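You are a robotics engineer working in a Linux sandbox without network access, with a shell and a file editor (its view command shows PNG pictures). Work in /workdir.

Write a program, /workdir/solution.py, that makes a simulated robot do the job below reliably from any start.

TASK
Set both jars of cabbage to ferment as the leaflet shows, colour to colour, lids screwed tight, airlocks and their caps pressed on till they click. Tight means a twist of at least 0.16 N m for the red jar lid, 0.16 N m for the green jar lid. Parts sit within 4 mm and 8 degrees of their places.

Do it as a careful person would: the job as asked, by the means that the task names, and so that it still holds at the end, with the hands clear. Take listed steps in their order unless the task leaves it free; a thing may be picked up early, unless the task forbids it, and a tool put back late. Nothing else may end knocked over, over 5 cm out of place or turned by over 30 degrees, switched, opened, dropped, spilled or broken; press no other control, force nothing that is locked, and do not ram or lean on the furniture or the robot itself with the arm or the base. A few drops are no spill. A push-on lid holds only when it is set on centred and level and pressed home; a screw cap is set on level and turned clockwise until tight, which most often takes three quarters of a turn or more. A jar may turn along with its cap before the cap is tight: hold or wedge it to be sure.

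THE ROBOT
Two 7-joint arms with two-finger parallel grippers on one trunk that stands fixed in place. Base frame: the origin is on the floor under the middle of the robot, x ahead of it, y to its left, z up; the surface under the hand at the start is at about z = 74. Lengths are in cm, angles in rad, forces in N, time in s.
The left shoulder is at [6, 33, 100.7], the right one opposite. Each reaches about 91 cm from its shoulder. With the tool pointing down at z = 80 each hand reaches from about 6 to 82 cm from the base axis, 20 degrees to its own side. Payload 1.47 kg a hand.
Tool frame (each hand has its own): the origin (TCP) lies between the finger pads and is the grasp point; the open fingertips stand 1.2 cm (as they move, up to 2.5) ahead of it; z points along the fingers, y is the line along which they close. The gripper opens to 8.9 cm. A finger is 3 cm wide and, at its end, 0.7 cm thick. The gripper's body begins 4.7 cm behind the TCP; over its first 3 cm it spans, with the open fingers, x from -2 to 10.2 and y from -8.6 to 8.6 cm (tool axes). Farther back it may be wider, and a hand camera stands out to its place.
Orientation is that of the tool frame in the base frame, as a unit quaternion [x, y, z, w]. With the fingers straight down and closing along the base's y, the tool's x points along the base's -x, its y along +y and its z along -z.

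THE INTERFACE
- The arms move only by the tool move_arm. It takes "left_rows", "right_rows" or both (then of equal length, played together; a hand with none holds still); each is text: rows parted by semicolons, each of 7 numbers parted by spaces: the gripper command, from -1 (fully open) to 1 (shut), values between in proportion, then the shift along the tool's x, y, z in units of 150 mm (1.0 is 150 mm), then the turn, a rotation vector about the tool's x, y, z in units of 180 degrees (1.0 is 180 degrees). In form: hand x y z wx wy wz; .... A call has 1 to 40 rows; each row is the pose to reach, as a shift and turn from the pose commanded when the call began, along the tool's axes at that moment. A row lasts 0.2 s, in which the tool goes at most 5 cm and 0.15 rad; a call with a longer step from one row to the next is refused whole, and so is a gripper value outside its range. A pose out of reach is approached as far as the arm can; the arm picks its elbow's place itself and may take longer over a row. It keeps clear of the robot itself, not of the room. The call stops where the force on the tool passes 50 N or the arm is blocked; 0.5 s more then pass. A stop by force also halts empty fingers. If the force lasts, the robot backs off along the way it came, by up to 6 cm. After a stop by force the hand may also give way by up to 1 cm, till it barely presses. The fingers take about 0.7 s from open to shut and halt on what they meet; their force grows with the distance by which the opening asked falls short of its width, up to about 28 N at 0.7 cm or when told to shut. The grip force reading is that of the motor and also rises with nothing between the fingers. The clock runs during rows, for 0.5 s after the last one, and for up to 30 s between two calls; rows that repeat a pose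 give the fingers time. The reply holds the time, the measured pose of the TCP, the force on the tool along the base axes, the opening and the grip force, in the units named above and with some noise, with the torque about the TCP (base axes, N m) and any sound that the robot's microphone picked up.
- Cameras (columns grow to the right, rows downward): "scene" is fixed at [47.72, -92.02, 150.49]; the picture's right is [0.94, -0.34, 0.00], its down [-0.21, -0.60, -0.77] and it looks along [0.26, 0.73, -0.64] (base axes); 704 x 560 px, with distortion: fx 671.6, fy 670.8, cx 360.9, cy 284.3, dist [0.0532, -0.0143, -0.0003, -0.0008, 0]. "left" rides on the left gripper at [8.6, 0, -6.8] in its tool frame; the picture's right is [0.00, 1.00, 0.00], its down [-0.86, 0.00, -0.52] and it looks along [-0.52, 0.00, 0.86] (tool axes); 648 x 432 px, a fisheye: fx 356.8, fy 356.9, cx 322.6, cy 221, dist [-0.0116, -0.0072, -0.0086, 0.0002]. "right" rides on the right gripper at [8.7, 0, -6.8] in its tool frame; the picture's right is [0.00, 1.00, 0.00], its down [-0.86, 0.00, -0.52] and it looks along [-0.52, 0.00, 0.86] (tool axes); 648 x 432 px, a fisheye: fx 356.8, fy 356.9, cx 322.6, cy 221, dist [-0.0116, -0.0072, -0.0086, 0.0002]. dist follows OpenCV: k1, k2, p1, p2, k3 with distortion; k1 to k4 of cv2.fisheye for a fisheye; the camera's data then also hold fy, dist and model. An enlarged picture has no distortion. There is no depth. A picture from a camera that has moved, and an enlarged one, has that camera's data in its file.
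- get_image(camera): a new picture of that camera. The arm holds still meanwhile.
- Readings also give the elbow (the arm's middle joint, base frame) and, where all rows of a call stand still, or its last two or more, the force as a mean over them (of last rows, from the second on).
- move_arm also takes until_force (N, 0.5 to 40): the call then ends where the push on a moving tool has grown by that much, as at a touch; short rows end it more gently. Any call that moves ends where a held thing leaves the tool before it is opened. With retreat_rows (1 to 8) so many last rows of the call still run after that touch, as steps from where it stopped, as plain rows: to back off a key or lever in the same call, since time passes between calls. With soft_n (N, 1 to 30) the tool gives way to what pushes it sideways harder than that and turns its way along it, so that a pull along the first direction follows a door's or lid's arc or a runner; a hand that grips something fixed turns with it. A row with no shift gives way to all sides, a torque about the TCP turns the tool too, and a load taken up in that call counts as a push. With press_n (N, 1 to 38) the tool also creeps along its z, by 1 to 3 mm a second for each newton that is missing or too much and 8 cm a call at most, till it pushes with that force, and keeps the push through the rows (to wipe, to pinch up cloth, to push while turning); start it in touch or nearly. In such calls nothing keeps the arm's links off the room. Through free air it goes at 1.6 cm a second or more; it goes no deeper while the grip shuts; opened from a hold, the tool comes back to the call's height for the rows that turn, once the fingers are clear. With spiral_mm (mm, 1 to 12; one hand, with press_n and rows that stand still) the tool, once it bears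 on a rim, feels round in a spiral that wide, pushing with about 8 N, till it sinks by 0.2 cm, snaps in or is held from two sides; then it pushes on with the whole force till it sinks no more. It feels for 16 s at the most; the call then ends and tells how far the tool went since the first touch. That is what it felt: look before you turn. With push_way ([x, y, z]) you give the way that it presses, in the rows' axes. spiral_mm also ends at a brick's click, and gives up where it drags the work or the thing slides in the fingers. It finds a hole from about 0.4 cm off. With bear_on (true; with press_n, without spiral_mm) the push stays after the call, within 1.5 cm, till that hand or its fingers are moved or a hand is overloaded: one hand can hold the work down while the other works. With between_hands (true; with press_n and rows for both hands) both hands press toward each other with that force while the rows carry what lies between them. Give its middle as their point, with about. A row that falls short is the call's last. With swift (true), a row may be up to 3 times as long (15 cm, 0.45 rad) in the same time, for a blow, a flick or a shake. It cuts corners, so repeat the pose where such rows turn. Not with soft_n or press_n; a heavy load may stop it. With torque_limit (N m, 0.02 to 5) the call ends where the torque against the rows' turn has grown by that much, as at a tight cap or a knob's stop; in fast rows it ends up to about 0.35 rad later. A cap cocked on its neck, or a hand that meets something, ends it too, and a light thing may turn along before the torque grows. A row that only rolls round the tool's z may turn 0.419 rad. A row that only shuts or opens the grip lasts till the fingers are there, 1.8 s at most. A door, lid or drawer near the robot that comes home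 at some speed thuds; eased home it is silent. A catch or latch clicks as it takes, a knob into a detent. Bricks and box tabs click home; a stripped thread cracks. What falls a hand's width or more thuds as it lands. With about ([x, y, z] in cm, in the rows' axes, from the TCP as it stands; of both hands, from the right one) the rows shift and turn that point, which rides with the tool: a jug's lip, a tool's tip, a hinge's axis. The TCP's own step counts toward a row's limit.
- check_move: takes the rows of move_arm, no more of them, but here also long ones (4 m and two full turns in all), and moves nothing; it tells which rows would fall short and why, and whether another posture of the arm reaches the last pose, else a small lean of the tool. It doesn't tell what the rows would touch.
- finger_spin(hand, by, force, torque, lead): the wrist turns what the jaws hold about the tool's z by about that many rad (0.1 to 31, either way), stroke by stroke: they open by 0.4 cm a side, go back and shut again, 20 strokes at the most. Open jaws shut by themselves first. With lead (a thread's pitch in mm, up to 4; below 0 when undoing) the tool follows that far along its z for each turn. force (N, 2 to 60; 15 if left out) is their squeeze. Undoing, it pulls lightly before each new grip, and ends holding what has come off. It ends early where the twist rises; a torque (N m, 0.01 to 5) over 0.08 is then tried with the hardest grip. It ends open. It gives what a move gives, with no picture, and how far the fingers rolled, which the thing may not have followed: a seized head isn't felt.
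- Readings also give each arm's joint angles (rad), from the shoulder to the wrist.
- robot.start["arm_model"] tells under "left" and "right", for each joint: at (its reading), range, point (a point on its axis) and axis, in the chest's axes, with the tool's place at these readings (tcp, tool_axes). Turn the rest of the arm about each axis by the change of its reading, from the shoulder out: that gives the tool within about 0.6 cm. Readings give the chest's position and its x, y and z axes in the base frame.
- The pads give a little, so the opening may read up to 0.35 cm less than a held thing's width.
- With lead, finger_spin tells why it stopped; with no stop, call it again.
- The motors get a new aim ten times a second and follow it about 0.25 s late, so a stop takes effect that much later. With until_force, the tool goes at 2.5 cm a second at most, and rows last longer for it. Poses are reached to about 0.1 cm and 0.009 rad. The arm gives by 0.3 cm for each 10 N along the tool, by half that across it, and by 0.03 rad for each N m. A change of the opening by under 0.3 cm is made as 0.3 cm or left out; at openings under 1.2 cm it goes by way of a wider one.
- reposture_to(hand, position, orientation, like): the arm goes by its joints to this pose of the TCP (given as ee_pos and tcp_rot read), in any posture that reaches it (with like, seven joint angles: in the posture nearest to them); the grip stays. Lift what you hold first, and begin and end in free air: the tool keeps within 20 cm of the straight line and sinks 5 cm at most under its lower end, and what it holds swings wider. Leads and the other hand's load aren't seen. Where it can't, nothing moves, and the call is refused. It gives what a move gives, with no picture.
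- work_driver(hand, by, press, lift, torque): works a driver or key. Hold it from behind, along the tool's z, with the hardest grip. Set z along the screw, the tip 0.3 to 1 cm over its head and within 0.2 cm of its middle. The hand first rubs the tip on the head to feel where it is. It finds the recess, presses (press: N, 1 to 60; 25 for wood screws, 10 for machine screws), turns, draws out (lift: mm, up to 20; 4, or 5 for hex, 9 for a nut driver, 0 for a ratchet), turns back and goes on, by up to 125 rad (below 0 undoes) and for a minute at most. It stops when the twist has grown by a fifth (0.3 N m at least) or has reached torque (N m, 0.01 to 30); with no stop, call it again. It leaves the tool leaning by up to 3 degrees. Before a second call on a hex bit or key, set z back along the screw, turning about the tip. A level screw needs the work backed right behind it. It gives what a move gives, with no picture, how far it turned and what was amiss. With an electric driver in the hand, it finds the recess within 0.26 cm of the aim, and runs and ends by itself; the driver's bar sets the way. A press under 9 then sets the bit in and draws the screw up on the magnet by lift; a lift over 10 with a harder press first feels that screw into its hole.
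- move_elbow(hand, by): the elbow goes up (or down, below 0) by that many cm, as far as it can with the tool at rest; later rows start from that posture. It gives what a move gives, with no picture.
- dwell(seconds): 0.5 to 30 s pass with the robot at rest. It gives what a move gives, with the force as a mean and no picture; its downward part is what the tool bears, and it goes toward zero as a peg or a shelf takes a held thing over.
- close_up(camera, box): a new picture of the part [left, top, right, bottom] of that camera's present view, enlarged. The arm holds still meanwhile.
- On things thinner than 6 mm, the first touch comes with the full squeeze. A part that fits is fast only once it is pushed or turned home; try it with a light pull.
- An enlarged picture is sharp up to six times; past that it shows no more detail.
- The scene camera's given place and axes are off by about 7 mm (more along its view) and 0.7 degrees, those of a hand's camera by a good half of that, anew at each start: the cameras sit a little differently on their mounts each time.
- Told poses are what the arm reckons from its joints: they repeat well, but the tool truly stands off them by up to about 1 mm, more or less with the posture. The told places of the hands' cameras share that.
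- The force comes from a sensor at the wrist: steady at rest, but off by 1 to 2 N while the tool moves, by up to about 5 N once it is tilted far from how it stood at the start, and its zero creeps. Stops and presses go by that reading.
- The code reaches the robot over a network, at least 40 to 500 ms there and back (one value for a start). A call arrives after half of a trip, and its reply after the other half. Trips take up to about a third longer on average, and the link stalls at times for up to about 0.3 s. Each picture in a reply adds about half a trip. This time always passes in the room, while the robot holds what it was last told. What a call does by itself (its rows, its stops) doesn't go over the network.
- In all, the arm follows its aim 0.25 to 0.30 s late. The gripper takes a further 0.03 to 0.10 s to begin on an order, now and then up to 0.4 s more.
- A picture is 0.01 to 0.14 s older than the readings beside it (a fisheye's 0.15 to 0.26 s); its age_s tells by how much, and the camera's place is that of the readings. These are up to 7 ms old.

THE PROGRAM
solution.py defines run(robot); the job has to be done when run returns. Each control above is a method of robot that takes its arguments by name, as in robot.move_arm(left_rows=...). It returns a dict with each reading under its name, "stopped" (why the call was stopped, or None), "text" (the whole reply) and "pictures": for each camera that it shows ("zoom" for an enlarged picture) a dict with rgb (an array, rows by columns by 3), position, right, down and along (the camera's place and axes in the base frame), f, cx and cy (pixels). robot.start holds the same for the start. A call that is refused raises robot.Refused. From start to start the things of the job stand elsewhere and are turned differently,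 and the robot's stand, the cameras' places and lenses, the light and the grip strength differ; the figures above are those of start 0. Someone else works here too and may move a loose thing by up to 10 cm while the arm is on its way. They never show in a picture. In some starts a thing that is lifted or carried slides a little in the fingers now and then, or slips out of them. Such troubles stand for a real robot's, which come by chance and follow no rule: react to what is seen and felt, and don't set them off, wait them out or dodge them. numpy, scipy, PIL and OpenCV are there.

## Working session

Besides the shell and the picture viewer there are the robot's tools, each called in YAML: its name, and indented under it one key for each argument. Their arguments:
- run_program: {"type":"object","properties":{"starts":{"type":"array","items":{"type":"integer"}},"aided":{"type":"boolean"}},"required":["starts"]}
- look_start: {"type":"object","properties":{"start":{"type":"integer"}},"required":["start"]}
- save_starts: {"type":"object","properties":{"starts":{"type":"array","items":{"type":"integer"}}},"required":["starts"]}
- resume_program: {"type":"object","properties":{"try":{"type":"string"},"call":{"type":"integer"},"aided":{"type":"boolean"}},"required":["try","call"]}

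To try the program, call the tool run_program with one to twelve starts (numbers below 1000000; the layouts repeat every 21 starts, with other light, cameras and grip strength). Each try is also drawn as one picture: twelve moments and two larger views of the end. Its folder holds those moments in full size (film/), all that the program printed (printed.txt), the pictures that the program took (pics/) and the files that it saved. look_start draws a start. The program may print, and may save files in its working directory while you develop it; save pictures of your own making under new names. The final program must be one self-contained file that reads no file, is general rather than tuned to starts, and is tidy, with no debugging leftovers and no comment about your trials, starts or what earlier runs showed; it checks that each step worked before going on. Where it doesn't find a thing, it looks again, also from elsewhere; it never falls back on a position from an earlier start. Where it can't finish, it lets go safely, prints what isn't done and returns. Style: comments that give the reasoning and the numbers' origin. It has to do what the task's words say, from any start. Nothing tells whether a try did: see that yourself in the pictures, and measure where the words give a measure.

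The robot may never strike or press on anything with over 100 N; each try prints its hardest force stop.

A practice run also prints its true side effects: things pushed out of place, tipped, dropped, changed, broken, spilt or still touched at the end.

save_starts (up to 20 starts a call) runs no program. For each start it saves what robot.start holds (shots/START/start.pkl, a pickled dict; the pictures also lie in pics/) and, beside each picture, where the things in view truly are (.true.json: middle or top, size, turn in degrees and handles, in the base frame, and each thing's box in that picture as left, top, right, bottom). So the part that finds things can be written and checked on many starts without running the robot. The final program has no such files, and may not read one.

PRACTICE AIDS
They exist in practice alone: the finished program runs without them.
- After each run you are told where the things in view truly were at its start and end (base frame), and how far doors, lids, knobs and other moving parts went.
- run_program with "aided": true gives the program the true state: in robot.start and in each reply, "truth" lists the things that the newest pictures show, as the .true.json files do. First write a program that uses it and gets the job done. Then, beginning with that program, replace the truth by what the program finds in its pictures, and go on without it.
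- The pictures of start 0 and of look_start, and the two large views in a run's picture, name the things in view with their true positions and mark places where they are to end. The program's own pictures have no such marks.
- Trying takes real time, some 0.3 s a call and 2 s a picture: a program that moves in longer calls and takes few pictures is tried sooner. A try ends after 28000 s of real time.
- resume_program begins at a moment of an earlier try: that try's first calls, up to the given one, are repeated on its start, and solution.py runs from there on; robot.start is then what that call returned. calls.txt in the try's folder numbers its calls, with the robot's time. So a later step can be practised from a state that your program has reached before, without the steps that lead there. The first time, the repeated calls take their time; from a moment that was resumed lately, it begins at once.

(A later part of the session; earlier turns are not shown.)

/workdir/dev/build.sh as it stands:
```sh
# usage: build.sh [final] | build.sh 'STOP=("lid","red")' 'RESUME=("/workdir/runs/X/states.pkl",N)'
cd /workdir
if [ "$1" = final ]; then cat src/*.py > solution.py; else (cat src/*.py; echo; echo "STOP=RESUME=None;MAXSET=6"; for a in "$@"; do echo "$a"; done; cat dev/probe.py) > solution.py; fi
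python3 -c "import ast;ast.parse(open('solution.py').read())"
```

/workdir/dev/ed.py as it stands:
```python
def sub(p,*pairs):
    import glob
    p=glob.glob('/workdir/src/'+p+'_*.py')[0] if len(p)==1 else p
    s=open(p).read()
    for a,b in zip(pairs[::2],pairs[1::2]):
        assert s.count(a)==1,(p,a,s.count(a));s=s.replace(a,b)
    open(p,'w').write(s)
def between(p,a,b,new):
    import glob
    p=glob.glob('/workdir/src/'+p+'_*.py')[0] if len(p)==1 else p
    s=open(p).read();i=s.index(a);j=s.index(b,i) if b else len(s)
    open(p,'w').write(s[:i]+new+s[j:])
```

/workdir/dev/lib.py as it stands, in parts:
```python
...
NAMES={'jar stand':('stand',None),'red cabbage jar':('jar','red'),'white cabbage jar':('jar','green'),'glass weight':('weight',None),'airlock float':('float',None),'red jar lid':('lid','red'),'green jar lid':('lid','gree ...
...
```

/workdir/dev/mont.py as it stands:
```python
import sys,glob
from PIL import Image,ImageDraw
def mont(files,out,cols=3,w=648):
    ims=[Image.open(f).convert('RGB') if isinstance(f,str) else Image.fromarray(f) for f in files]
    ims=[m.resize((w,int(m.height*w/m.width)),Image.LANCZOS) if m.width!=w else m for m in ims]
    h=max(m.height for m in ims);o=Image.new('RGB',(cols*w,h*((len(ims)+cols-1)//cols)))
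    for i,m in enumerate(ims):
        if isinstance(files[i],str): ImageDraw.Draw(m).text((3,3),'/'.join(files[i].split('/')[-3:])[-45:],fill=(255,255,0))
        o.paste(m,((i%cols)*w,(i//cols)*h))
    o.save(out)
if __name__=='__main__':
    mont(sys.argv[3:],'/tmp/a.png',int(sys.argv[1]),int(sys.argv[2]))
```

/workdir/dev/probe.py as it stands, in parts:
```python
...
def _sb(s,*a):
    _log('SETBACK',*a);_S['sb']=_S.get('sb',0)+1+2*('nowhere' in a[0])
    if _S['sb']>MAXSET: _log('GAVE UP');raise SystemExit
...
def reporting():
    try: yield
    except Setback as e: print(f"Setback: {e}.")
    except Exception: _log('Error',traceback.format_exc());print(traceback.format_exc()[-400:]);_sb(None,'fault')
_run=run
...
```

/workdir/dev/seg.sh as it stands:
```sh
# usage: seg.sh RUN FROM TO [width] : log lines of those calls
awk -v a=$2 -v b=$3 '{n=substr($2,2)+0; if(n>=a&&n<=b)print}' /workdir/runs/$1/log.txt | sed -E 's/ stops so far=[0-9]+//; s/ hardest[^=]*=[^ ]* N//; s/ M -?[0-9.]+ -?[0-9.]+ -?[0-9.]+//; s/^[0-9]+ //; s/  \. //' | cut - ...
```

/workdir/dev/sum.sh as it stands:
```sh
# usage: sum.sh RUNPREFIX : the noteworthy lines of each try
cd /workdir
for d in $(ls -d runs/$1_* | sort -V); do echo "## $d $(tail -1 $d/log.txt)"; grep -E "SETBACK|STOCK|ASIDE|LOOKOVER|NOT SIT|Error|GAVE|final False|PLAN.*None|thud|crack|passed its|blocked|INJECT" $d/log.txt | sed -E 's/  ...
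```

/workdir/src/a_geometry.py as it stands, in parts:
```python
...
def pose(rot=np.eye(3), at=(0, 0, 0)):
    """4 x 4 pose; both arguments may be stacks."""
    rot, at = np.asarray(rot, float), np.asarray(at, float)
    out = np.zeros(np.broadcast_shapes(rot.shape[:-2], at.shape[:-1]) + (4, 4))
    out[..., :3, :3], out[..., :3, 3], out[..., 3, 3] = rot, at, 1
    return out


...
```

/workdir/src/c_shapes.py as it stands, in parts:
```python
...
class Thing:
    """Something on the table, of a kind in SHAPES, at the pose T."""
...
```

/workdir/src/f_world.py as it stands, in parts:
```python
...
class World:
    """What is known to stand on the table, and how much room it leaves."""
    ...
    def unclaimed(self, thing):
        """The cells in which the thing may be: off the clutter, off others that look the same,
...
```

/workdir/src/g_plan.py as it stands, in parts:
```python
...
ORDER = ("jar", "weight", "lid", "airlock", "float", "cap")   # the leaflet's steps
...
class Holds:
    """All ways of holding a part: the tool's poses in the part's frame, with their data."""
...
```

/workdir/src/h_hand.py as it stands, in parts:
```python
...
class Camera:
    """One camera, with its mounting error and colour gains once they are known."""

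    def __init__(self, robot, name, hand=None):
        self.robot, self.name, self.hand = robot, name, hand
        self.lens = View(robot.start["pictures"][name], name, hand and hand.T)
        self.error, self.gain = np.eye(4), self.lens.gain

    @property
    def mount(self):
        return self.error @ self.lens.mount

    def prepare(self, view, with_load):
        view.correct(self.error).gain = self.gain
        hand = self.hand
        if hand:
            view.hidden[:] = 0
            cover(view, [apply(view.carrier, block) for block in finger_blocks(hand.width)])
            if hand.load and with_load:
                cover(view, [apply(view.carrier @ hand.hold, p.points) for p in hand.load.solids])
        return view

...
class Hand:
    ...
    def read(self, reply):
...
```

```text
truly, at the end (base frame, cm): jar stand middle [64.2, -7.6, 75.6], turned -90.0 degrees; red cabbage jar middle [52.4, -1.2, 80.8], turned 116.0 degrees; glass weight middle [76.9, 34.7, 76.4], turned -171.0 degrees; airlock float middle [64.5, 20.5, 77.5], turned -90.0 degrees; white cabbage jar middle [76.1, 0.9, 80.8], turned -95.0 degrees; glass weight middle [76.1, -35.2, 76.4], turned -15.0 degrees; airlock float middle [60.5, -36.2, 77.5], turned -91.0 degrees; red jar lid middle [48.4, -33.7, 76.9], turned -70.0 degrees; red airlock middle [46.2, 28.1, 75.6], turned 83.0 degrees; red airlock cap middle [58.1, -28.8, 76.3], turned 132.0 degrees; green jar lid middle [53.6, -14.2, 75.3], turned 2.0 degrees; green airlock middle [60.6, -56.9, 75.6], turned -150.0 degrees; green airlock cap middle [60.3, 35.9, 74.7], turned -15.0 degrees; fermenting set left board middle [63.5, 20.5, 74.8], turned -90.0 degrees; fermenting set right board middle [59.5, -36.2, 74.8],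 turned -91.0 degrees; fermenting set leaflet middle [94.7, -6.5, 87.3], turned -98.0 degrees
           ^^^^^^^^^^^^^^^^^^^^^^
AttributeError: 'NoneType' object has no attribute 'split'

ing.kind, 6 * skew)
                 ~~~~~^^^^^^^^^^^^^^^^^^^^^^
  File "solution.py", line 876, in __init__
    thing, rows = Thing(kind, T=np.eye(4)), []
                  ~~~~~^^^^^^^^^^^^^^^^^^^
  File "solution.py", line 368, in __init__
    self.main_colour = self.marks[0][1].split()[-1]
                       ^^^^^^^^^^^^^^^^^^^^^^
AttributeError: 'NoneType' object has no attribute 'split'

ing.kind, 6 * skew)
                 ~~~~~^^^^^^^^^^^^^^^^^^^^^^
  File "solution.py", line 876, in __init__
    thing, rows = Thing(kind, T=np.eye(4)), []
                  ~~~~~^^^^^^^^^^^^^^^^^^^
  File "solution.py", line 368, in __init__
    self.main_colour = self.marks[0][1].split()[-1]
                       ^^^^^^^^^^^^^^^^^^^^^^
AttributeError: 'NoneType' object has no attribute 'split'

ing.kind, 6 * skew)
                 ~~~~~^^^^^^^^^^^^^^^^^^^^^^
  File "solution.py", line 876, in __init__
    thing, rows = Thing(kind, T=np.eye(4)), []
                  ~~~~~^^^^^^^^^^^^^^^^^^^
  File "solution.py", line 368, in __init__
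    self.main_colour = self.marks[0][1].split()[-1]
                       ^^^^^^^^^^^^^^^^^^^^^^
AttributeError: 'NoneType' object has no attribute 'split'

ing.kind, 6 * skew)
                 ~~~~~^^^^^^^^^^^^^^^^^^^^^^
  File "solution.py", line 876, in __init__
    thing, rows = Thing(kind, T=np.eye(4)), []
                  ~~~~~^^^^^^^^^^^^^^^^^^^
  File "solution.py", line 368, in __init__
    self.main_colour = self.marks[0][1].split()[-1]
                       ^^^^^^^^^^^^^^^^^^^^^^
AttributeError: 'NoneType' object has no attribute 'split'

ing.kind, 6 * skew)
                 ~~~~~^^^^^^^^^^^^^^^^^^^^^^
  File "solution.py", line 876, in __init__
    thing, rows = Thing(kind, T=np.eye(4)), []
                  ~~~~~^^^^^^^^^^^^^^^^^^^
  File "solution.py", line 368, in __init__
    self.main_colour = self.marks[0][1].split()[-1]
                       ^^^^^^^^^^^^^^^^^^^^^^
AttributeError: 'NoneType' object has no attribute 'split'

ing.kind, 6 * skew)
                 ~~~~~^^^^^^^^^^^^^^^^^^^^^^
  File "solution.py", line 876, in __init__
    thing, rows = Thing(kind, T=np.eye(4)), []
                  ~~~~~^^^^^^^^^^^^^^^^^^^
  File "solution.py", line 368, in __init__
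    self.main_colour = self.marks[0][1].split()[-1]
                       ^^^^^^^^^^^^^^^^^^^^^^
AttributeError: 'NoneType' object has no attribute 'split'

start 94: the program ran to its end; ended at 152 s after 59 calls; force stops 0; side effects: none; picture: runs/026_start94/film.png
truly, at the start (base frame, cm): jar stand middle [63.7, 6.6, 75.6], turned -81.0 degrees; red cabbage jar middle [71.0, 59.1, 77.0], turned -176.0 degrees; glass weight middle [73.4, 31.6, 77.1], turned 125.0 degrees; airlock float middle [61.9, 35.9, 77.5], turned -88.0 degrees; white cabbage jar middle [70.0, -12.7, 82.4], turned -15.0 degrees; glass weight middle [45.6, 0.3, 75.5], turned -134.0 degrees; airlock float middle [64.5, -23.5, 77.5], turned -90.0 degrees; red jar lid middle [50.8, -14.0, 76.9], turned 61.0 degrees; red airlock middle [81.0, 39.2, 75.6], turned -108.0 degrees; red airlock cap middle [76.9, -39.5, 74.7], turned 47.0 degrees; green jar lid middle [46.8, 33.6, 76.9], turned 66.0 degrees; green airlock middle [45.9, -30.8, 75.8], turned -149.0 degrees; green airlock cap middle [44.9, 17.5, 74.7], turned -126.0 degrees; fermenting set left board middle [60.9, 35.9, 74.8], turned -88.0 degrees; fermenting set right board middle [63.5, -23.5, 74.8], turned -90.0 degrees; fermenting set leaflet middle [94.5, 8.6, 87.3], turned -80.0 degrees
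truly, at the end (base frame, cm): jar stand middle [63.7, 6.6, 75.6], turned -81.0 degrees; red cabbage jar middle [71.0, 59.1, 77.0], turned -176.0 degrees; glass weight middle [73.4, 31.6, 77.1], turned 125.0 degrees; airlock float middle [61.9, 35.9, 77.5], turned -88.0 degrees; white cabbage jar middle [70.0, -12.7, 82.4], turned -15.0 degrees; glass weight middle [45.6, 0.3, 75.5], turned -134.0 degrees; airlock float middle [64.5, -23.5, 77.5], turned -90.0 degrees; red jar lid middle [50.8, -14.0, 76.9], turned 61.0 degrees; red airlock middle [81.0, 39.2, 75.6], turned -108.0 degrees; red airlock cap middle [76.9, -39.5, 74.7], turned 47.0 degrees; green jar lid middle [46.8, 33.6, 76.9], turned 66.0 degrees; green airlock middle [45.9, -30.8, 75.8], turned -149.0 degrees; green airlock cap middle [44.9, 17.5, 74.7], turned -126.0 degrees; fermenting set left board middle [60.9, 35.9, 74.8], turned -88.0 degrees
           ^^^^^^^^^^^^^^^^^^^^^^
AttributeError: 'NoneType' object has no attribute 'split'

ing.kind, 6 * skew)
                 ~~~~~^^^^^^^^^^^^^^^^^^^^^^
  File "solution.py", line 876, in __init__
    thing, rows = Thing(kind, T=np.eye(4)), []
                  ~~~~~^^^^^^^^^^^^^^^^^^^
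  File "solution.py", line 368, in __init__
    self.main_colour = self.marks[0][1].split()[-1]
                       ^^^^^^^^^^^^^^^^^^^^^^
AttributeError: 'NoneType' object has no attribute 'split'

ing.kind, 6 * skew)
                 ~~~~~^^^^^^^^^^^^^^^^^^^^^^
  File "solution.py", line 876, in __init__
    thing, rows = Thing(kind, T=np.eye(4)), []
                  ~~~~~^^^^^^^^^^^^^^^^^^^
  File "solution.py", line 368, in __init__
    self.main_colour = self.marks[0][1].split()[-1]
                       ^^^^^^^^^^^^^^^^^^^^^^
AttributeError: 'NoneType' object has no attribute 'split'

ing.kind, 6 * skew)
                 ~~~~~^^^^^^^^^^^^^^^^^^^^^^
  File "solution.py", line 876, in __init__
    thing, rows = Thing(kind, T=np.eye(4)), []
                  ~~~~~^^^^^^^^^^^^^^^^^^^
  File "solution.py", line 368, in __init__
    self.main_colour = self.marks[0][1].split()[-1]
                       ^^^^^^^^^^^^^^^^^^^^^^
AttributeError: 'NoneType' object has no attribute 'split'

ing.kind, 6 * skew)
                 ~~~~~^^^^^^^^^^^^^^^^^^^^^^
  File "solution.py", line 876, in __init__
    thing, rows = Thing(kind, T=np.eye(4)), []
                  ~~~~~^^^^^^^^^^^^^^^^^^^
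  File "solution.py", line 368, in __init__
    self.main_colour = self.marks[0][1].split()[-1]
                       ^^^^^^^^^^^^^^^^^^^^^^
AttributeError: 'NoneType' object has no attribute 'split'

ing.kind, 6 * skew)
                 ~~~~~^^^^^^^^^^^^^^^^^^^^^^
  File "solution.py", line 876, in __init__
    thing, rows = Thing(kind, T=np.eye(4)), []
                  ~~~~~^^^^^^^^^^^^^^^^^^^
  File "solution.py", line 368, in __init__
    self.main_colour = self.marks[0][1].split()[-1]
                       ^^^^^^^^^^^^^^^^^^^^^^
AttributeError: 'NoneType' object has no attribute 'split'

ing.kind, 6 * skew)
                 ~~~~~^^^^^^^^^^^^^^^^^^^^^^
  File "solution.py", line 876, in __init__
    thing, rows = Thing(kind, T=np.eye(4)), []
                  ~~~~~^^^^^^^^^^^^^^^^^^^
  File "solution.py", line 368, in __init__
    self.main_colour = self.marks[0][1].split()[-1]
                       ^^^^^^^^^^^^^^^^^^^^^^
AttributeError: 'NoneType' object has no attribute 'split'
```

```bash
cd /workdir && python3 - <<'E'
exec(open('dev/ed.py').read())
sub('c','''        self.main_colour = self.marks[0][1].split()[-1]
''','','''    @property
    def centre(self):''','''    @property
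    def main_colour(self):
        return self.marks[0][1].split()[-1]

    @property
    def centre(self):''')
sub('/workdir/dev/probe.py',"print(traceback.format_exc()[-400:]);_sb(None,'fault')","print(traceback.format_exc()[-200:]);raise SystemExit")
E
cat > dev/smoke.py <<'E'
exec(open('dev/lib.py').read())
for k in ORDER: Holds(k,0)
w=World();w.things=[Thing(k,c,pose(at=(60,0,74))) for k,c in NAMES.values()]
for t in w.things: w.unclaimed(t)
print('ok',[t.main_colour for t in w.things])
E
python3 dev/smoke.py; bash dev/build.sh 'RESUME=("/workdir/runs/025_start83/states.pkl",201)'; rm -rf backup/src_026; cp -r src backup/src_026
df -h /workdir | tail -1
```

```text
ok ['red', 'purple', 'pale', 'grey', 'grey', 'red', 'green', 'red', 'green', 'red', 'green', 'board', 'board', 'paper']
/dev/vda        252G   11G   72G  13% /
```

resume_program:
  try: "025_start83"
  call: 201
  aided: true

```text
start 83: the program ran to its end; ended at 854 s after 209 calls; force stops 0; side effects: none; picture: runs/027_start83/film.png
truly, at the start (base frame, cm): jar stand middle [60.7, -3.0, 75.6], turned -95.0 degrees; red cabbage jar middle [47.0, 7.3, 80.8], turned -107.0 degrees; glass weight middle [70.7, 18.5, 77.1], turned -48.0 degrees; airlock float middle [63.0, 28.5, 77.5], turned -89.0 degrees; white cabbage jar middle [70.9, -32.1, 82.4], turned 73.0 degrees; glass weight middle [63.1, -44.4, 77.1], turned 173.0 degrees; airlock float middle [64.2, -32.5, 77.5], turned -92.0 degrees; red jar lid middle [45.1, -36.8, 75.3], turned 146.0 degrees; red airlock middle [72.1, 1.1, 75.6], turned 118.0 degrees; red airlock cap middle [56.0, -31.2, 76.3], turned 49.0 degrees; green jar lid middle [47.5, 38.3, 76.9], turned 92.0 degrees; green airlock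 middle [66.3, -53.2, 75.6], turned -126.0 degrees; green airlock cap middle [59.2, 34.1, 76.3], turned -29.0 degrees; fermenting set left board middle [62.0, 28.5, 74.8], turned -89.0 degrees
truly, at the end (base frame, cm): jar stand middle [60.7, -3.0, 75.6], turned -95.0 degrees; red cabbage jar middle [61.3, 3.2, 82.0], turned -96.0 degrees; glass weight middle [61.3, 3.3, 87.0], turned -50.0 degrees; white cabbage jar middle [60.2, -9.2, 82.0], turned 85.0 degrees; glass weight middle [60.2, -9.2, 87.0], turned -155.0 degrees; red jar lid middle [61.3, 3.2, 88.8], turned -178.0 degrees; red airlock middle [61.3, 3.2, 92.6], turned -125.0 degrees; red airlock cap middle [61.3, 3.2, 95.8], turned -20.0 degrees; green jar lid middle [60.2, -9.2, 88.8], turned 59.0 degrees; green airlock middle [60.2, -9.2, 92.6], turned -59.0 degrees; green airlock cap middle [60.2, -9.2, 95.8], turned -39.0 degrees
Both jars are set up.
```

```bash
cd /workdir && bash dev/sum.sh 027; bash dev/build.sh
```

```text
## runs/027_start83 854 c410 END cpu 7
```

run_program:
  starts: [84,85,86,87,88,89,90,91,92,93,94,95]
  aided: true

```text
start 84: the program ran to its end; ended at 906 s after 437 calls; force stops 0; side effects: none; picture: runs/028_start84/film.png
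truly, at the start (base frame, cm): jar stand middle [63.5, -9.0, 75.6], turned -90.0 degrees; red cabbage jar middle [52.3, 14.6, 82.4], turned -35.0 degrees; glass weight middle [48.2, 0.1, 75.5], turned 88.0 degrees; airlock float middle [65.0, 22.8, 77.5], turned -90.0 degrees; white cabbage jar middle [54.3, -44.6, 82.4], turned 178.0 degrees; glass weight middle [62.4, -33.8, 77.1], turned 91.0 degrees; airlock float middle [64.5, -38.5, 77.5], turned -90.0 degrees; red jar lid middle [74.5, -9.8, 75.3], turned -156.0 degrees; red airlock middle [45.8, 28.9, 75.6], turned 105.0 degrees; red airlock cap middle [71.7, -38.3, 76.3], turned -12.0 degrees; green jar lid middle [51.8, -19.2, 75.3], turned 50.0 degrees; green airlock middle [88.8, -54.3, 75.6], turned -128.0 degrees; green airlock cap middle [61.5, 29.0, 76.3], turned 1.0 degrees; fermenting set left board middle [64.0, 22.8, 74.8], turned -90.0 degrees; fermenting set right board middle [63.5, -38.5, 74.8], turned -90.0 degrees
truly, at the end (base frame, cm): jar stand middle [63.5, -9.0, 75.6], turned -90.0 degrees; red cabbage jar middle [63.4, -2.8, 82.0], turned -90.0 degrees; glass weight middle [63.5, -2.8, 87.0], turned 47.0 degrees; white cabbage jar middle [63.5, -15.2, 82.0], turned -91.0 degrees; glass weight middle [63.4, -15.1, 87.0], turned 90.0 degrees; red jar lid middle [63.4, -2.8, 88.8], turned -149.0 degrees; red airlock middle [63.4, -2.8, 92.6], turned 67.0 degrees; red airlock cap middle [63.4, -2.8, 95.8], turned 48.0 degrees; green jar lid middle [63.5, -15.2, 88.8], turned 83.0 degrees; green airlock middle [63.5, -15.2, 92.6], turned -38.0 degrees; green airlock cap middle [63.5, -15.2, 95.8], turned -14.0 degrees
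Setback: the weight has moved.
Both jars are set up.

start 85: the program ran to its end; ended at 858 s after 422 calls; force stops 0; side effects: none; picture: runs/028_start85/film.png
truly, at the start (base frame, cm): jar stand middle [64.2, -2.8, 75.6], turned -89.0 degrees; red cabbage jar middle [49.2, 27.7, 82.4], turned -114.0 degrees; glass weight middle [78.5, 40.5, 75.5], turned 64.0 degrees; airlock float middle [64.5, 25.5, 77.5], turned -90.0 degrees; white cabbage jar middle [49.9, -4.1, 80.8], turned 104.0 degrees; glass weight middle [53.4, -14.1, 75.5], turned -9.0 degrees; airlock float middle [64.5, -33.5, 77.5], turned -90.0 degrees; red jar lid middle [66.3, -50.5, 75.3], turned 110.0 degrees; red airlock middle [47.6, 4.9, 75.6], turned 129.0 degrees; red airlock cap middle [67.2, -28.3, 76.3], turned -60.0 degrees; green jar lid middle [74.6, 17.6, 76.9], turned -4.0 degrees; green airlock middle [73.9, -10.0, 75.6], turned -75.0 degrees; green airlock cap middle [62.1, 40.9, 74.7], turned -178.0 degrees; fermenting set right board middle [63.5, -33.5, 74.8], turned -90.0 degrees
truly, at the end (base frame, cm): jar stand middle [64.1, -2.8, 75.6], turned -89.0 degrees; red cabbage jar middle [64.0, 3.5, 82.0], turned -90.0 degrees; glass weight middle [64.4, -9.0, 87.0], turned -30.0 degrees; white cabbage jar middle [64.3, -9.0, 82.0], turned 90.0 degrees; glass weight middle [64.1, 3.6, 87.0], turned 0.0 degrees; red jar lid middle [64.0, 3.5, 88.8], turned -153.0 degrees; red airlock middle [64.0, 3.5, 92.6], turned 133.0 degrees; red airlock cap middle [64.0, 3.5, 95.8], turned -64.0 degrees; green jar lid middle [64.3, -9.0, 88.8], turned -24.0 degrees; green airlock middle [64.3, -9.0, 92.6], turned -68.0 degrees; green airlock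 cap middle [64.3, -9.0, 95.8], turned 89.0 degrees
Setback: the fingers did not get hold of the red cap.
Both jars are set up.

start 86: the program ran to its end; ended at 849 s after 466 calls; force stops 0; side effects: none; picture: runs/028_start86/film.png
truly, at the start (base frame, cm): jar stand middle [62.1, -3.9, 75.6], turned -93.0 degrees; red cabbage jar middle [49.2, 30.6, 82.4], turned 146.0 degrees; glass weight middle [77.1, -1.0, 75.5], turned 176.0 degrees; airlock float middle [64.1, 24.9, 77.5], turned -88.0 degrees; white cabbage jar middle [50.4, -14.5, 80.8], turned -15.0 degrees; glass weight middle [80.7, -46.0, 76.3], turned -46.0 degrees; airlock float middle [64.5, -33.5, 77.5], turned -90.0 degrees; red jar lid middle [46.9, 0.5, 75.3], turned 156.0 degrees; red airlock middle [74.3, 7.1, 75.6], turned 177.0 degrees; red airlock cap middle [56.0, -42.4, 76.3], turned 165.0 degrees; green jar lid middle [75.3, 28.8, 76.9], turned -107.0 degrees; green airlock middle [46.4, -39.1, 75.6], turned 95.0 degrees; green airlock cap middle [69.0, 42.0, 74.7], turned -142.0 degrees; fermenting set right board middle [63.5, -33.5, 74.8], turned -90.0 degrees
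truly, at the end (base frame, cm): jar stand middle [62.1, -3.8, 75.6], turned -95.0 degrees; red cabbage jar middle [62.5, 2.4, 82.0], turned 85.0 degrees; glass weight middle [62.6, 2.5, 87.0], turned -156.0 degrees; white cabbage jar middle [61.5, -9.9, 82.0], turned -96.0 degrees; glass weight middle [61.6, -9.9, 87.0], turned 145.0 degrees; red jar lid middle [62.5, 2.4, 88.8], turned 167.0 degrees; red airlock middle [62.5, 2.4, 92.6], turned 64.0 degrees; red airlock cap middle [62.5, 2.4, 95.8], turned 102.0 degrees; green jar lid middle [61.5, -9.9, 88.8], turned -82.0 degrees; green airlock middle [61.5, -9.9, 92.6], turned -47.0 degrees; green airlock cap middle [61.5, -9.9, 95.8], turned 142.0 degrees
Both jars are set up.

start 87: the program ran to its end; ended at 889 s after 461 calls; force stops 0; side effects: none; picture: runs/028_start87/film.png
truly, at the start (base frame, cm): jar stand middle [68.5, 1.0, 75.6], turned -90.0 degrees; red cabbage jar middle [94.3, 33.2, 77.0], turned -80.0 degrees; glass weight middle [74.8, 22.4, 77.1], turned -56.0 degrees; airlock float middle [69.5, 30.5, 77.5], turned -90.0 degrees; white cabbage jar middle [79.9, 6.8, 80.8], turned 103.0 degrees; glass weight middle [57.3, -6.0, 75.5], turned 108.0 degrees; airlock float middle [67.4, -29.7, 77.5], turned -99.0 degrees; red jar lid middle [64.9, -17.5, 76.9], turned 71.0 degrees; red airlock middle [53.2, 7.9, 75.6], turned 149.0 degrees; red airlock cap middle [49.7, -32.6, 75.7], turned 69.0 degrees; green jar lid middle [70.2, 39.7, 76.9], turned 85.0 degrees; green airlock middle [80.3, -3.4, 75.6], turned -105.0 degrees; green airlock cap middle [55.0, 34.3, 76.3], turned 29.0 degrees
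truly, at the end (base frame, cm): jar stand middle [68.3, 1.0, 75.6], turned -93.0 degrees; red cabbage jar middle [68.5, 7.2, 82.0], turned -92.0 degrees; glass weight middle [68.6, 7.3, 87.0], turned -60.0 degrees; white cabbage jar middle [68.1, -5.2, 82.0], turned 86.0 degrees; glass weight middle [68.0, -5.1, 87.0], turned 57.0 degrees; red jar lid middle [68.5, 7.2, 88.8], turned 124.0 degrees; red airlock middle [68.5, 7.2, 92.6], turned -118.0 degrees; red airlock cap middle [68.5, 7.2, 95.8], turned -128.0 degrees; green jar lid middle [68.1, -5.2, 88.8], turned 72.0 degrees; green airlock middle [68.1, -5.2, 92.6], turned -132.0 degrees; green airlock cap middle [68.1, -5.2, 95.8], turned 61.0 degrees
Both jars are set up.

start 88: the program ran to its end; ended at 868 s after 416 calls; force stops 0; side effects: none; picture: runs/028_start88/film.png
truly, at the start (base frame, cm): jar stand middle [64.9, -14.1, 75.6], turned -90.0 degrees; red cabbage jar middle [47.3, -0.8, 80.8], turned -81.0 degrees; glass weight middle [52.7, -12.6, 75.5], turned -21.0 degrees; airlock float middle [64.5, 15.5, 77.5], turned -90.0 degrees; white cabbage jar middle [88.4, -53.9, 77.0], turned -96.0 degrees; glass weight middle [59.8, -52.6, 77.1], turned -65.0 degrees; airlock float middle [64.1, -42.9, 77.5], turned -89.0 degrees; red jar lid middle [46.7, -33.0, 76.4], turned 54.0 degrees; red airlock middle [76.9, 38.3, 75.6], turned 144.0 degrees; red airlock cap middle [69.9, -53.3, 76.3], turned 84.0 degrees; green jar lid middle [57.4, 3.9, 76.9], turned 159.0 degrees; green airlock middle [80.4, -62.3, 75.6], turned -3.0 degrees; green airlock cap middle [70.4, 25.0, 76.3], turned 12.0 degrees; fermenting set left board middle [63.5, 15.5, 74.8],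 turned -90.0 degrees
truly, at the end (base frame, cm): jar stand middle [64.9, -14.1, 75.6], turned -91.0 degrees; red cabbage jar middle [65.0, -7.8, 82.0], turned -91.0 degrees; glass weight middle [65.0, -7.8, 87.0], turned -33.0 degrees; white cabbage jar middle [64.8, -20.3, 82.0], turned -92.0 degrees; glass weight middle [64.9, -20.4, 87.0], turned -2.0 degrees; red jar lid middle [65.0, -7.8, 88.8], turned -25.0 degrees; red airlock middle [65.0, -7.8, 92.6], turned 78.0 degrees; red airlock cap middle [65.0, -7.8, 95.8], turned 99.0 degrees; green jar lid middle [64.8, -20.3, 88.8], turned 138.0 degrees; green airlock middle [64.8, -20.3, 92.6], turned -73.0 degrees; green airlock cap middle [64.8, -20.3, 95.8], turned 20.0 degrees
Both jars are set up.

start 89: the program ran to its end; ended at 808 s after 429 calls; force stops 0; side effects: none; picture: runs/028_start89/film.png
truly, at the start (base frame, cm): jar stand middle [64.3, -12.9, 75.6], turned -98.0 degrees; red cabbage jar middle [58.0, 9.3, 82.4], turned -151.0 degrees; glass weight middle [49.7, 5.9, 76.3], turned 0.0 degrees; airlock float middle [63.9, 19.6, 77.5], turned -94.0 degrees; white cabbage jar middle [49.1, -48.3, 82.4], turned -136.0 degrees; glass weight middle [44.8, -23.9, 75.5], turned -76.0 degrees; airlock float middle [61.0, -40.9, 77.5], turned -90.0 degrees; red jar lid middle [61.0, -47.3, 76.9], turned -103.0 degrees; red airlock middle [85.4, 30.2, 75.6], turned 76.0 degrees; red airlock cap middle [74.9, -53.8, 75.6], turned 115.0 degrees; green jar lid middle [48.4, -3.5, 75.3], turned -179.0 degrees; green airlock middle [67.1, -57.7, 75.6], turned -161.0 degrees; green airlock cap middle [56.4, 26.9, 76.3], turned -147.0 degrees; fermenting set left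 board middle [62.9, 19.7, 74.8], turned -94.0 degrees; folded green t-shirt middle [59.1, -76.9, 79.2], turned -90.0 degrees; folded grey t-shirt middle [59.7, -77.5, 77.1], turned -89.0 degrees
truly, at the end (base frame, cm): jar stand middle [64.1, -12.9, 75.6], turned -101.0 degrees; red cabbage jar middle [65.2, -6.8, 82.0], turned -101.0 degrees; glass weight middle [65.3, -6.9, 87.0], turned 65.0 degrees; white cabbage jar middle [62.9, -19.0, 82.0], turned -101.0 degrees; glass weight middle [62.9, -19.1, 87.0], turned -132.0 degrees; red jar lid middle [65.2, -6.8, 88.8], turned -60.0 degrees; red airlock middle [65.2, -6.8, 92.6], turned -27.0 degrees; red airlock cap middle [65.2, -6.8, 95.8], turned 155.0 degrees; green jar lid middle [62.9, -19.0, 88.8], turned 158.0 degrees; green airlock middle [62.9, -19.0, 92.6], turned -88.0 degrees; green airlock cap middle [62.9, -19.0, 95.8], turned 142.0 degrees
Setback: the red airlock slipped out of the fingers.
Both jars are set up.

start 90: the program ran to its end; ended at 723 s after 396 calls; force stops 0; side effects: none; picture: runs/028_start90/film.png
truly, at the start (base frame, cm): jar stand middle [63.5, 1.0, 75.6], turned -90.0 degrees; red cabbage jar middle [51.4, 35.0, 82.4], turned -173.0 degrees; glass weight middle [53.2, -6.5, 75.5], turned 30.0 degrees; airlock float middle [63.2, 30.5, 77.5], turned -83.0 degrees; white cabbage jar middle [75.1, 2.4, 80.8], turned -121.0 degrees; glass weight middle [57.2, -39.2, 77.1], turned 6.0 degrees; airlock float middle [62.8, -27.8, 77.5], turned -90.0 degrees; red jar lid middle [50.1, -39.1, 76.9], turned 88.0 degrees; red airlock middle [79.6, 42.8, 75.6], turned 74.0 degrees; red airlock cap middle [49.5, -26.6, 76.3], turned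 61.0 degrees; green jar lid middle [51.2, 4.2, 75.3], turned -53.0 degrees; green airlock middle [76.9, -49.3, 75.6], turned -39.0 degrees; green airlock cap middle [61.5, 44.1, 75.7], turned -161.0 degrees; fermenting set right board middle [61.8, -27.8, 74.8], turned -90.0 degrees; fermenting set left board middle [62.2, 30.4, 74.8], turned -83.0 degrees
truly, at the end (base frame, cm): jar stand middle [63.4, 1.0, 75.6], turned -93.0 degrees; red cabbage jar middle [63.6, 7.2, 82.0], turned 85.0 degrees; glass weight middle [63.7, 7.2, 87.0], turned 56.0 degrees; white cabbage jar middle [63.1, -5.2, 82.0], turned -94.0 degrees; glass weight middle [63.1, -5.0, 87.0], turned 26.0 degrees; red jar lid middle [63.6, 7.2, 88.8], turned 75.0 degrees; red airlock middle [63.6, 7.2, 92.6], turned 37.0 degrees; red airlock cap middle [63.6, 7.2, 95.8], turned 106.0 degrees; green jar lid middle [63.1, -5.2, 88.8], turned -83.0 degrees; green airlock middle [63.1, -5.2, 92.6], turned -68.0 degrees; green airlock cap middle [63.1, -5.2, 95.8], turned 103.0 degrees
Both jars are set up.

start 91: the program ran to its end; ended at 788 s after 431 calls; force stops 0; side effects: none; picture: runs/028_start91/film.png
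truly, at the start (base frame, cm): jar stand middle [65.9, 6.1, 75.6], turned -86.0 degrees; red cabbage jar middle [82.1, 41.9, 80.8], turned 124.0 degrees; glass weight middle [71.4, 44.7, 77.1], turned 69.0 degrees; airlock float middle [64.5, 35.5, 77.5], turned -90.0 degrees; white cabbage jar middle [67.8, -16.0, 82.4], turned -45.0 degrees; glass weight middle [66.1, -33.1, 77.1], turned 137.0 degrees; airlock float middle [63.1, -27.3, 77.5], turned -88.0 degrees; red jar lid middle [48.1, -15.5, 76.4], turned 169.0 degrees; red airlock middle [43.3, 28.4, 75.6], turned 143.0 degrees; red airlock cap middle [68.8, -41.3, 75.6], turned -13.0 degrees; green jar lid middle [49.6, 14.5, 75.3], turned 144.0 degrees; green airlock middle [83.7, -34.3, 75.6], turned -88.0 degrees; green airlock cap middle [64.9, 47.8, 76.3], turned 104.0 degrees; fermenting set right board middle [62.1, -27.4, 74.8], turned -88.0 degrees; fermenting set left board middle [63.5, 35.5, 74.8], turned -90.0 degrees
truly, at the end (base frame, cm): jar stand middle [66.0, 6.0, 75.6], turned -87.0 degrees; red cabbage jar middle [65.6, 12.2, 82.0], turned 93.0 degrees; glass weight middle [65.7, 12.2, 87.0], turned 18.0 degrees; white cabbage jar middle [66.3, -0.2, 82.0], turned -88.0 degrees; glass weight middle [66.4, -0.3, 87.0], turned -178.0 degrees; red jar lid middle [65.6, 12.2, 88.8], turned -163.0 degrees; red airlock middle [65.6, 12.2, 92.6], turned 160.0 degrees; red airlock cap middle [65.6, 12.2, 95.8], turned 86.0 degrees; green jar lid middle [66.3, -0.2, 88.8], turned 128.0 degrees; green airlock middle [66.3, -0.2, 92.6], turned 171.0 degrees; green airlock cap middle [66.3, -0.2, 95.8], turned 64.0 degrees
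Setback: the green airlock has moved.
Both jars are set up.

start 92: the program ran to its end; ended at 1016 s after 500 calls; force stops 0; side effects: none; picture: runs/028_start92/film.png
truly, at the start (base frame, cm): jar stand middle [65.6, -2.1, 75.6], turned -95.0 degrees; red cabbage jar middle [68.4, 41.7, 82.4], turned 15.0 degrees; glass weight middle [48.5, 16.2, 76.5], turned -51.0 degrees; airlock float middle [64.1, 29.4, 77.5], turned -94.0 degrees; white cabbage jar middle [74.8, -25.3, 82.4], turned -171.0 degrees; glass weight middle [52.4, -16.9, 75.5], turned -98.0 degrees; airlock float middle [62.9, -36.2, 77.5], turned -92.0 degrees; red jar lid middle [48.3, -39.4, 76.9], turned -19.0 degrees; red airlock middle [46.2, 34.2, 75.6], turned -173.0 degrees; red airlock cap middle [45.0, -18.5, 74.7], turned 1.0 degrees; green jar lid middle [51.1, 3.4, 75.3], turned 102.0 degrees; green airlock middle [61.1, -55.3, 75.6], turned 175.0 degrees; green airlock cap middle [59.4, 37.9, 76.3], turned 70.0 degrees; fermenting set left board middle [63.1, 29.5, 74.8], turned -94.0 degrees; fermenting set right board middle [61.9, -36.2, 74.8], turned -92.0 degrees
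truly, at the end (base frame, cm): jar stand middle [65.5, -2.1, 75.6], turned -96.0 degrees; red cabbage jar middle [66.2, 4.1, 82.0], turned -98.0 degrees; glass weight middle [66.2, 4.2, 87.0], turned -23.0 degrees; white cabbage jar middle [64.9, -8.3, 82.0], turned -96.0 degrees; glass weight middle [64.8, -8.3, 87.0], turned -32.0 degrees; red jar lid middle [66.2, 4.1, 88.8], turned -69.0 degrees; red airlock middle [66.2, 4.1, 92.6], turned 96.0 degrees; red airlock cap middle [66.2, 4.1, 95.8], turned 20.0 degrees; green jar lid middle [64.9, -8.3, 88.8], turned 91.0 degrees; green airlock middle [64.9, -8.3, 92.6], turned -42.0 degrees; green airlock cap middle [64.9, -8.3, 95.8], turned -7.0 degrees
Setback: the weight has moved.
Setback: the green airlock slipped out of the fingers.
Setback: the green airlock has slid too far in the fingers.
Both jars are set up.

start 93: the program ran to its end; ended at 928 s after 451 calls; force stops 0; side effects: none; picture: runs/028_start93/film.png
truly, at the start (base frame, cm): jar stand middle [64.2, -7.6, 75.6], turned -90.0 degrees; red cabbage jar middle [52.4, -1.2, 80.8], turned 116.0 degrees; glass weight middle [76.9, 34.7, 76.4], turned -171.0 degrees; airlock float middle [64.5, 20.5, 77.5], turned -90.0 degrees; white cabbage jar middle [76.1, 0.9, 80.8], turned -95.0 degrees; glass weight middle [76.1, -35.2, 76.4], turned -15.0 degrees; airlock float middle [60.5, -36.2, 77.5], turned -91.0 degrees; red jar lid middle [48.4, -33.7, 76.9], turned -70.0 degrees; red airlock middle [46.2, 28.1, 75.6], turned 83.0 degrees; red airlock cap middle [58.1, -28.8, 76.3], turned 132.0 degrees; green jar lid middle [53.6, -14.2, 75.3], turned 2.0 degrees; green airlock middle [60.6, -56.9, 75.6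], turned -150.0 degrees; green airlock cap middle [60.3, 35.9, 74.7], turned -15.0 degrees; fermenting set right board middle [59.5, -36.2, 74.8], turned -91.0 degrees; fermenting set left board middle [63.5, 20.5, 74.8], turned -90.0 degrees
truly, at the end (base frame, cm): jar stand middle [64.0, -7.7, 75.6], turned -92.0 degrees; red cabbage jar middle [64.2, -1.4, 82.0], turned 87.0 degrees; glass weight middle [63.8, -13.9, 87.0], turned -167.0 degrees; white cabbage jar middle [63.7, -13.9, 82.0], turned -93.0 degrees; glass weight middle [64.2, -1.4, 87.0], turned -33.0 degrees; red jar lid middle [64.2, -1.4, 88.8], turned -114.0 degrees; red airlock middle [64.2, -1.4, 92.6], turned 60.0 degrees; red airlock cap middle [64.2, -1.4, 95.8], turned 58.0 degrees; green jar lid middle [63.7, -13.9, 88.8], turned -31.0 degrees; green airlock middle [63.7, -13.9, 92.6], turned -75.0 degrees; green airlock cap middle [63.7, -13.9, 95.8], turned -85.0 degrees
Both jars are set up.

start 94: the program ran to its end; ended at 479 s after 232 calls; force stops 0; side effects: none; picture: runs/028_start94/film.png
truly, at the start (base frame, cm): jar stand middle [63.7, 6.6, 75.6], turned -81.0 degrees; red cabbage jar middle [71.0, 59.1, 77.0], turned -176.0 degrees; glass weight middle [73.4, 31.6, 77.1], turned 125.0 degrees; airlock float middle [61.9, 35.9, 77.5], turned -88.0 degrees; white cabbage jar middle [70.0, -12.7, 82.4], turned -15.0 degrees; glass weight middle [45.6, 0.3, 75.5], turned -134.0 degrees; airlock float middle [64.5, -23.5, 77.5], turned -90.0 degrees; red jar lid middle [50.8, -14.0, 76.9], turned 61.0 degrees; red airlock middle [81.0, 39.2, 75.6], turned -108.0 degrees; red airlock cap middle [76.9, -39.5, 74.7], turned 47.0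 degrees; green jar lid middle [46.8, 33.6, 76.9], turned 66.0 degrees; green airlock middle [45.9, -30.8, 75.8], turned -149.0 degrees; green airlock cap middle [44.9, 17.5, 74.7], turned -126.0 degrees; fermenting set left board middle [60.9, 35.9, 74.8], turned -88.0 degrees; fermenting set right board middle [63.5, -23.5, 74.8], turned -90.0 degrees; fermenting set leaflet middle [94.5, 8.6, 87.3], turned -80.0 degrees
truly, at the end (base frame, cm): jar stand middle [63.8, 6.6, 75.6], turned -82.0 degrees; red cabbage jar middle [63.0, 12.8, 82.0], turned 99.0 degrees; glass weight middle [73.4, 31.6, 77.1], turned 125.0 degrees; airlock float middle [61.9, 35.9, 77.5], turned -88.0 degrees; white cabbage jar middle [64.7, 0.4, 82.0], turned -82.0 degrees; glass weight middle [51.5, 8.3, 75.4], turned 14.0 degrees; airlock float middle [64.5, -23.5, 77.5], turned -90.0 degrees; red jar lid middle [50.8, -14.0, 76.9], turned 61.0 degrees; red airlock middle [81.0, 39.2, 75.6], turned -108.0 degrees; red airlock cap middle [76.9, -39.5, 74.7], turned 47.0 degrees; green jar lid middle [46.8, 33.6, 76.9], turned 66.0 degrees; green airlock middle [45.9, -30.8, 75.8], turned -149.0 degrees; green airlock cap middle [44.9, 17.5, 74.7], turned -126.0 degrees; fermenting set right board middle [63.5, -23.5, 74.8], turned -90.0 degrees; fermenting set left board middle [60.9, 35.9, 74.8], turned -88.0 degrees; fermenting set leaflet middle [94.5, 8.6, 87.3], turned -80.0 degrees
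Setback: the weight slipped out of the fingers.
Setback: the fingers did not get hold of the weight.
Setback: the fingers did not get hold of the weight.
Setback: the fingers did not get hold of the weight.
Setback: the fingers did not get hold of the weight.
Setback: the fingers did not get hold of the weight.

start 95: the program ran to its end; ended at 920 s after 470 calls; force stops 0; side effects: none; picture: runs/028_start95/film.png
truly, at the start (base frame, cm): jar stand middle [65.8, -10.3, 75.6], turned -94.0 degrees; red cabbage jar middle [58.2, 44.7, 77.5], turned 1.0 degrees; glass weight middle [57.2, 8.5, 77.1], turned 41.0 degrees; airlock float middle [62.1, 20.3, 77.5], turned -90.0 degrees; white cabbage jar middle [72.0, -63.3, 77.5], turned -6.0 degrees; glass weight middle [57.0, -52.3, 77.1], turned 37.0 degrees; airlock float middle [60.8, -40.3, 77.5], turned -87.0 degrees; red jar lid middle [69.0, -33.2, 76.9], turned -51.0 degrees; red airlock middle [82.7, 26.0, 75.6], turned -58.0 degrees; red airlock cap middle [47.6, -18.4, 74.7], turned 19.0 degrees; green jar lid middle [45.6, 9.6, 76.4], turned -148.0 degrees; green airlock middle [64.7, -60.5, 75.6], turned 93.0 degrees; green airlock cap middle [43.8, 24.3, 74.7], turned -79.0 degrees; fermenting set right board middle [59.8, -40.3, 74.8], turned -87.0 degrees; fermenting set left board middle [61.1, 20.3, 74.8], turned -90.0 degrees
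truly, at the end (base frame, cm): jar stand middle [65.8, -10.3, 75.6], turned -95.0 degrees; red cabbage jar middle [66.3, -4.1, 82.0], turned 85.0 degrees; glass weight middle [66.4, -4.0, 87.0], turned 23.0 degrees; white cabbage jar middle [65.3, -16.5, 82.0], turned 84.0 degrees; glass weight middle [65.4, -16.4, 87.0], turned 37.0 degrees; red jar lid middle [66.3, -4.1, 88.8], turned -67.0 degrees; red airlock middle [66.3, -4.1, 92.6], turned -140.0 degrees; red airlock cap middle [66.3, -4.1, 95.8], turned 55.0 degrees; green jar lid middle [65.3, -16.5, 88.8], turned -174.0 degrees; green airlock middle [65.3, -16.5, 92.6], turned 138.0 degrees; green airlock cap middle [65.3, -16.5, 95.8], turned -84.0 degrees
Setback: the green jar has turned in the fingers.
Setback: the red lid has moved.
Both jars are set up.
```

```bash
cd /workdir; bash dev/sum.sh 028 110 | grep -v "final False"
```

```text
## runs/028_start84 906 c437 END cpu 65
77 c31 ==== ASIDE red lid
254 c108 SETBACK the weight has moved
## runs/028_start85 857 c421 END cpu 61
712 c333 SETBACK the fingers did not get hold of the red cap
## runs/028_start86 849 c464 END cpu 65
## runs/028_start87 889 c461 END cpu 73
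69 c31 ==== ASIDE green airlock
## runs/028_start88 868 c413 END cpu 68
## runs/028_start89 808 c428 END cpu 65
460 c209   . l move 69.76 17.25 90.27 w 0.0 stopped= the held thing left the tool; the commanded pos heard=thu
462 c210 SETBACK the red airlock slipped out of the fingers
466 c212 ==== LOOKOVER red
## runs/028_start90 723 c396 END cpu 58
## runs/028_start91 788 c431 END cpu 64
495 c238 SETBACK the green airlock has moved
## runs/028_start92 1016 c497 END cpu 75
268 c114 SETBACK the weight has moved
646 c284   . r move 64.98 -27.30 98.63 w 0.0 stopped= the held thing left the tool; the commanded pos heard=th
648 c285 SETBACK the green airlock slipped out of the fingers
651 c287 ==== LOOKOVER green
698 c317 SETBACK the green airlock has slid too far in the fingers
723 c327 ==== LOOKOVER green
## runs/028_start93 928 c451 END cpu 69
## runs/028_start94 479 c232 END cpu 67
75 c31 STOCK red jar at 71.4 53.2 77.7 t18 err 0.37 -5.89 0.66 t90
272 c119 SETBACK the weight slipped out of the fingers
275 c121 ==== LOOKOVER red
368 c171 SETBACK the fingers did not get hold of the weight
385 c181 SETBACK the fingers did not get hold of the weight
406 c194 SETBACK the fingers did not get hold of the weight
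429 c207 SETBACK the fingers did not get hold of the weight
454 c219 SETBACK the fingers did not get hold of the weight
479 c232 SETBACK the fingers did not get hold of the weight
479 c232 GAVE UP
## runs/028_start95 920 c469 END cpu 81
74 c31 STOCK green cap at 43.8 24.3 75.0 t18 err 0.02 0.01 0.27 t0
266 c121 SETBACK the green jar has turned in the fingers
284 c132 ==== LOOKOVER green
427 c214 SETBACK the red lid has moved
```

```bash
cd /workdir && bash dev/seg.sh 028_start94 104 196 140 | grep -v " repo \|^c[0-9]* [lr] get_\|clos " ; ls runs/028_start94/o*weight*
```

```text
c104 r move 64.56 0.48 84.94 F 0.0 -0.3 -0.1 w 7.56
c105 r move 64.58 0.46 92.51 F -0.1 0.0 -0.4 w 7.56
c106 sits green jar 0.49 n87 d -0.17 -0.00 0.00 r1.4 at 64.6 0.3 82.1 t1 err -0.05 -0.09 0.05 t0
c106 ==== STEP weight red
c111 locate weight 0.65 d 0.0 0.0 -0.0 at 45.6 0.3 75.6 t0 err -0.01 0.03 0.05 t0
c111 PLAN weight left tilt 0 hold 0 w0.8 open 1.6 final True cost 0.0
c112 l move 44.67 -1.40 87.73 F -0.4 0.6 -0.1 w 1.6
c114 grasp weight 0.76 n63 d 0.02 -0.06 -0.00 r0.2 at 45.6 0.3 75.5 t0 err 0.01 -0.04 0.05 t0
c115 l move 45.51 0.36 77.98 F -0.2 0.4 0.0 w 1.6 un=6
c116 l move 45.53 0.34 77.97 F -0.3 0.2 -0.4 w 0.8
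c117 l move 45.56 0.35 80.97 F -0.8 0.4 -0.8 w 0.8
c119 r dwel 37.60 -36.20 114.40 F -0.4 -0.4 0.2 w 7.56
c119 SETBACK the weight slipped out of the fingers
c120 l move 55.59 10.92 95.72 F 0.0 0.0 0.0 w 1.6
c121 l move 55.58 10.88 98.79 F -0.1 0.0 -0.6 w 1.6
c121 ==== LOOKOVER red
c126 sits red jar 0.45 n244 d 0.14 -0.16 -0.01 r2.0 at 63.0 12.6 82.0 t1 err 0.01 -0.18 0.03 t0
c126 ==== STEP weight red
c130 locate weight 0.13 d -0.2 1.1 2.5 at 55.6 12.2 81.1 t45 err 3.98 4.00 5.69 t133
c135 locate weight 0.07 d 0.3 0.2 0.7 at 43.4 -45.8 80.0 t36 err -8.18 -53.96 4.62 t133
c138 l move 37.68 36.19 114.35 F 0.0 0.2 -0.4 w 8.84
c141 l move 78.63 35.81 105.46 F -0.1 0.5 -0.3 w 8.84
c142 l move 79.89 35.02 103.79 F -0.1 0.5 -0.8 w 8.84
c149 r move 37.66 -36.15 114.42 F 0.1 -0.2 0.2 w 8.88
c152 r move 78.77 -43.21 104.41 F -0.2 -0.6 0.4 w 8.88
c153 r move 79.81 -42.61 102.95 F 0.0 -0.4 0.2 w 8.88
c163 locate weight 0.57 d 0.2 0.1 -0.1 at 52.0 7.0 76.6 t44 err 0.44 -1.23 1.16 t133
c163 PLAN weight left tilt 39 hold -7 w0.8 open 1.6 final True cost 1.5
c164 l move 53.93 9.28 88.53 F 0.0 0.3 -0.2 w 1.64
c167 grasp weight 0.46 n61 d 0.11 -0.04 0.07 r0.3 at 52.1 6.9 76.6 t44 err 0.55 -1.27 1.23 t133
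c168 l move 52.85 5.39 78.48 F -0.3 0.7 0.0 w 1.64 un=6
c169 l move 52.73 5.39 78.49 F -0.2 0.6 0.2 w 0.0
c170 l move 52.73 5.39 78.48 F 0.0 0.3 -0.1 w 1.6
c171 l move 53.37 3.48 80.90 F 0.5 0.4 0.0 w 1.6
c171 SETBACK the fingers did not get hold of the weight
c171 ==== STEP weight red
c175 locate weight 0.46 d -0.2 -0.1 0.1 at 51.8 6.9 76.7 t45 err 0.24 -1.34 1.26 t133
c175 PLAN weight left tilt 40 hold 7 w0.8 open 1.6 final True cost 0.5
c177 grasp weight 0.49 n63 d 0.03 -0.06 -0.02 r0.1 at 51.9 6.8 76.6 t45 err 0.26 -1.40 1.25 t133
c178 l move 52.13 5.06 78.61 F 0.2 0.5 -0.2 w 1.6 un=6
c179 l move 52.11 5.04 78.56 F 0.0 0.5 -0.5 w 0.0
c180 l move 52.11 5.04 78.56 F 0.3 0.4 -0.4 w 1.6
c181 l move 52.28 3.12 80.89 F 0.2 0.5 -0.5 w 1.6
c181 SETBACK the fingers did not get hold of the weight
c181 ==== STEP weight red
c188 locate weight 0.53 d 0.0 -0.1 -0.1 at 51.9 6.8 76.6 t50 err 0.27 -1.44 1.17 t133
c188 PLAN weight left tilt 54 hold -7 w0.8 open 1.6 final True cost 0.8
c190 grasp weight 0.34 n61 d 0.06 0.03 0.02 r0.2 at 51.9 6.8 76.6 t50 err 0.33 -1.40 1.19 t133
c191 l move 52.03 4.78 78.17 F 0.0 0.7 -0.5 w 1.6 un=6
c192 l move 52.04 4.78 78.19 F -0.1 0.5 -0.5 w 0.0
c193 l move 52.04 4.78 78.19 F -0.1 0.6 -0.2 w 1.6
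c194 l move 52.04 2.29 79.90 F -0.3 1.0 -0.8 w 1.6
c194 SETBACK the fingers did not get hold of the weight
c194 ==== STEP weight red
runs/028_start94/o023_locate_weight.jpg
runs/028_start94/o024_locate_weight.jpg
runs/028_start94/o025_grasp_weight.jpg
runs/028_start94/o028_locate_weight.jpg
runs/028_start94/o029_locate_weight.jpg
runs/028_start94/o030_locate_weight.jpg
runs/028_start94/o031_locate_weight.jpg
runs/028_start94/o032_locate_weight.jpg
runs/028_start94/o033_locate_weight.jpg
runs/028_start94/o034_grasp_weight.jpg
runs/028_start94/o035_locate_weight.jpg
runs/028_start94/o036_locate_weight.jpg
runs/028_start94/o037_grasp_weight.jpg
runs/028_start94/o038_locate_weight.jpg
runs/028_start94/o039_locate_weight.jpg
runs/028_start94/o040_grasp_weight.jpg
runs/028_start94/o041_locate_weight.jpg
runs/028_start94/o042_locate_weight.jpg
runs/028_start94/o043_grasp_weight.jpg
runs/028_start94/o044_locate_weight.jpg
runs/028_start94/o045_locate_weight.jpg
runs/028_start94/o046_grasp_weight.jpg
runs/028_start94/o047_locate_weight.jpg
runs/028_start94/o048_locate_weight.jpg
runs/028_start94/o049_grasp_weight.jpg
```

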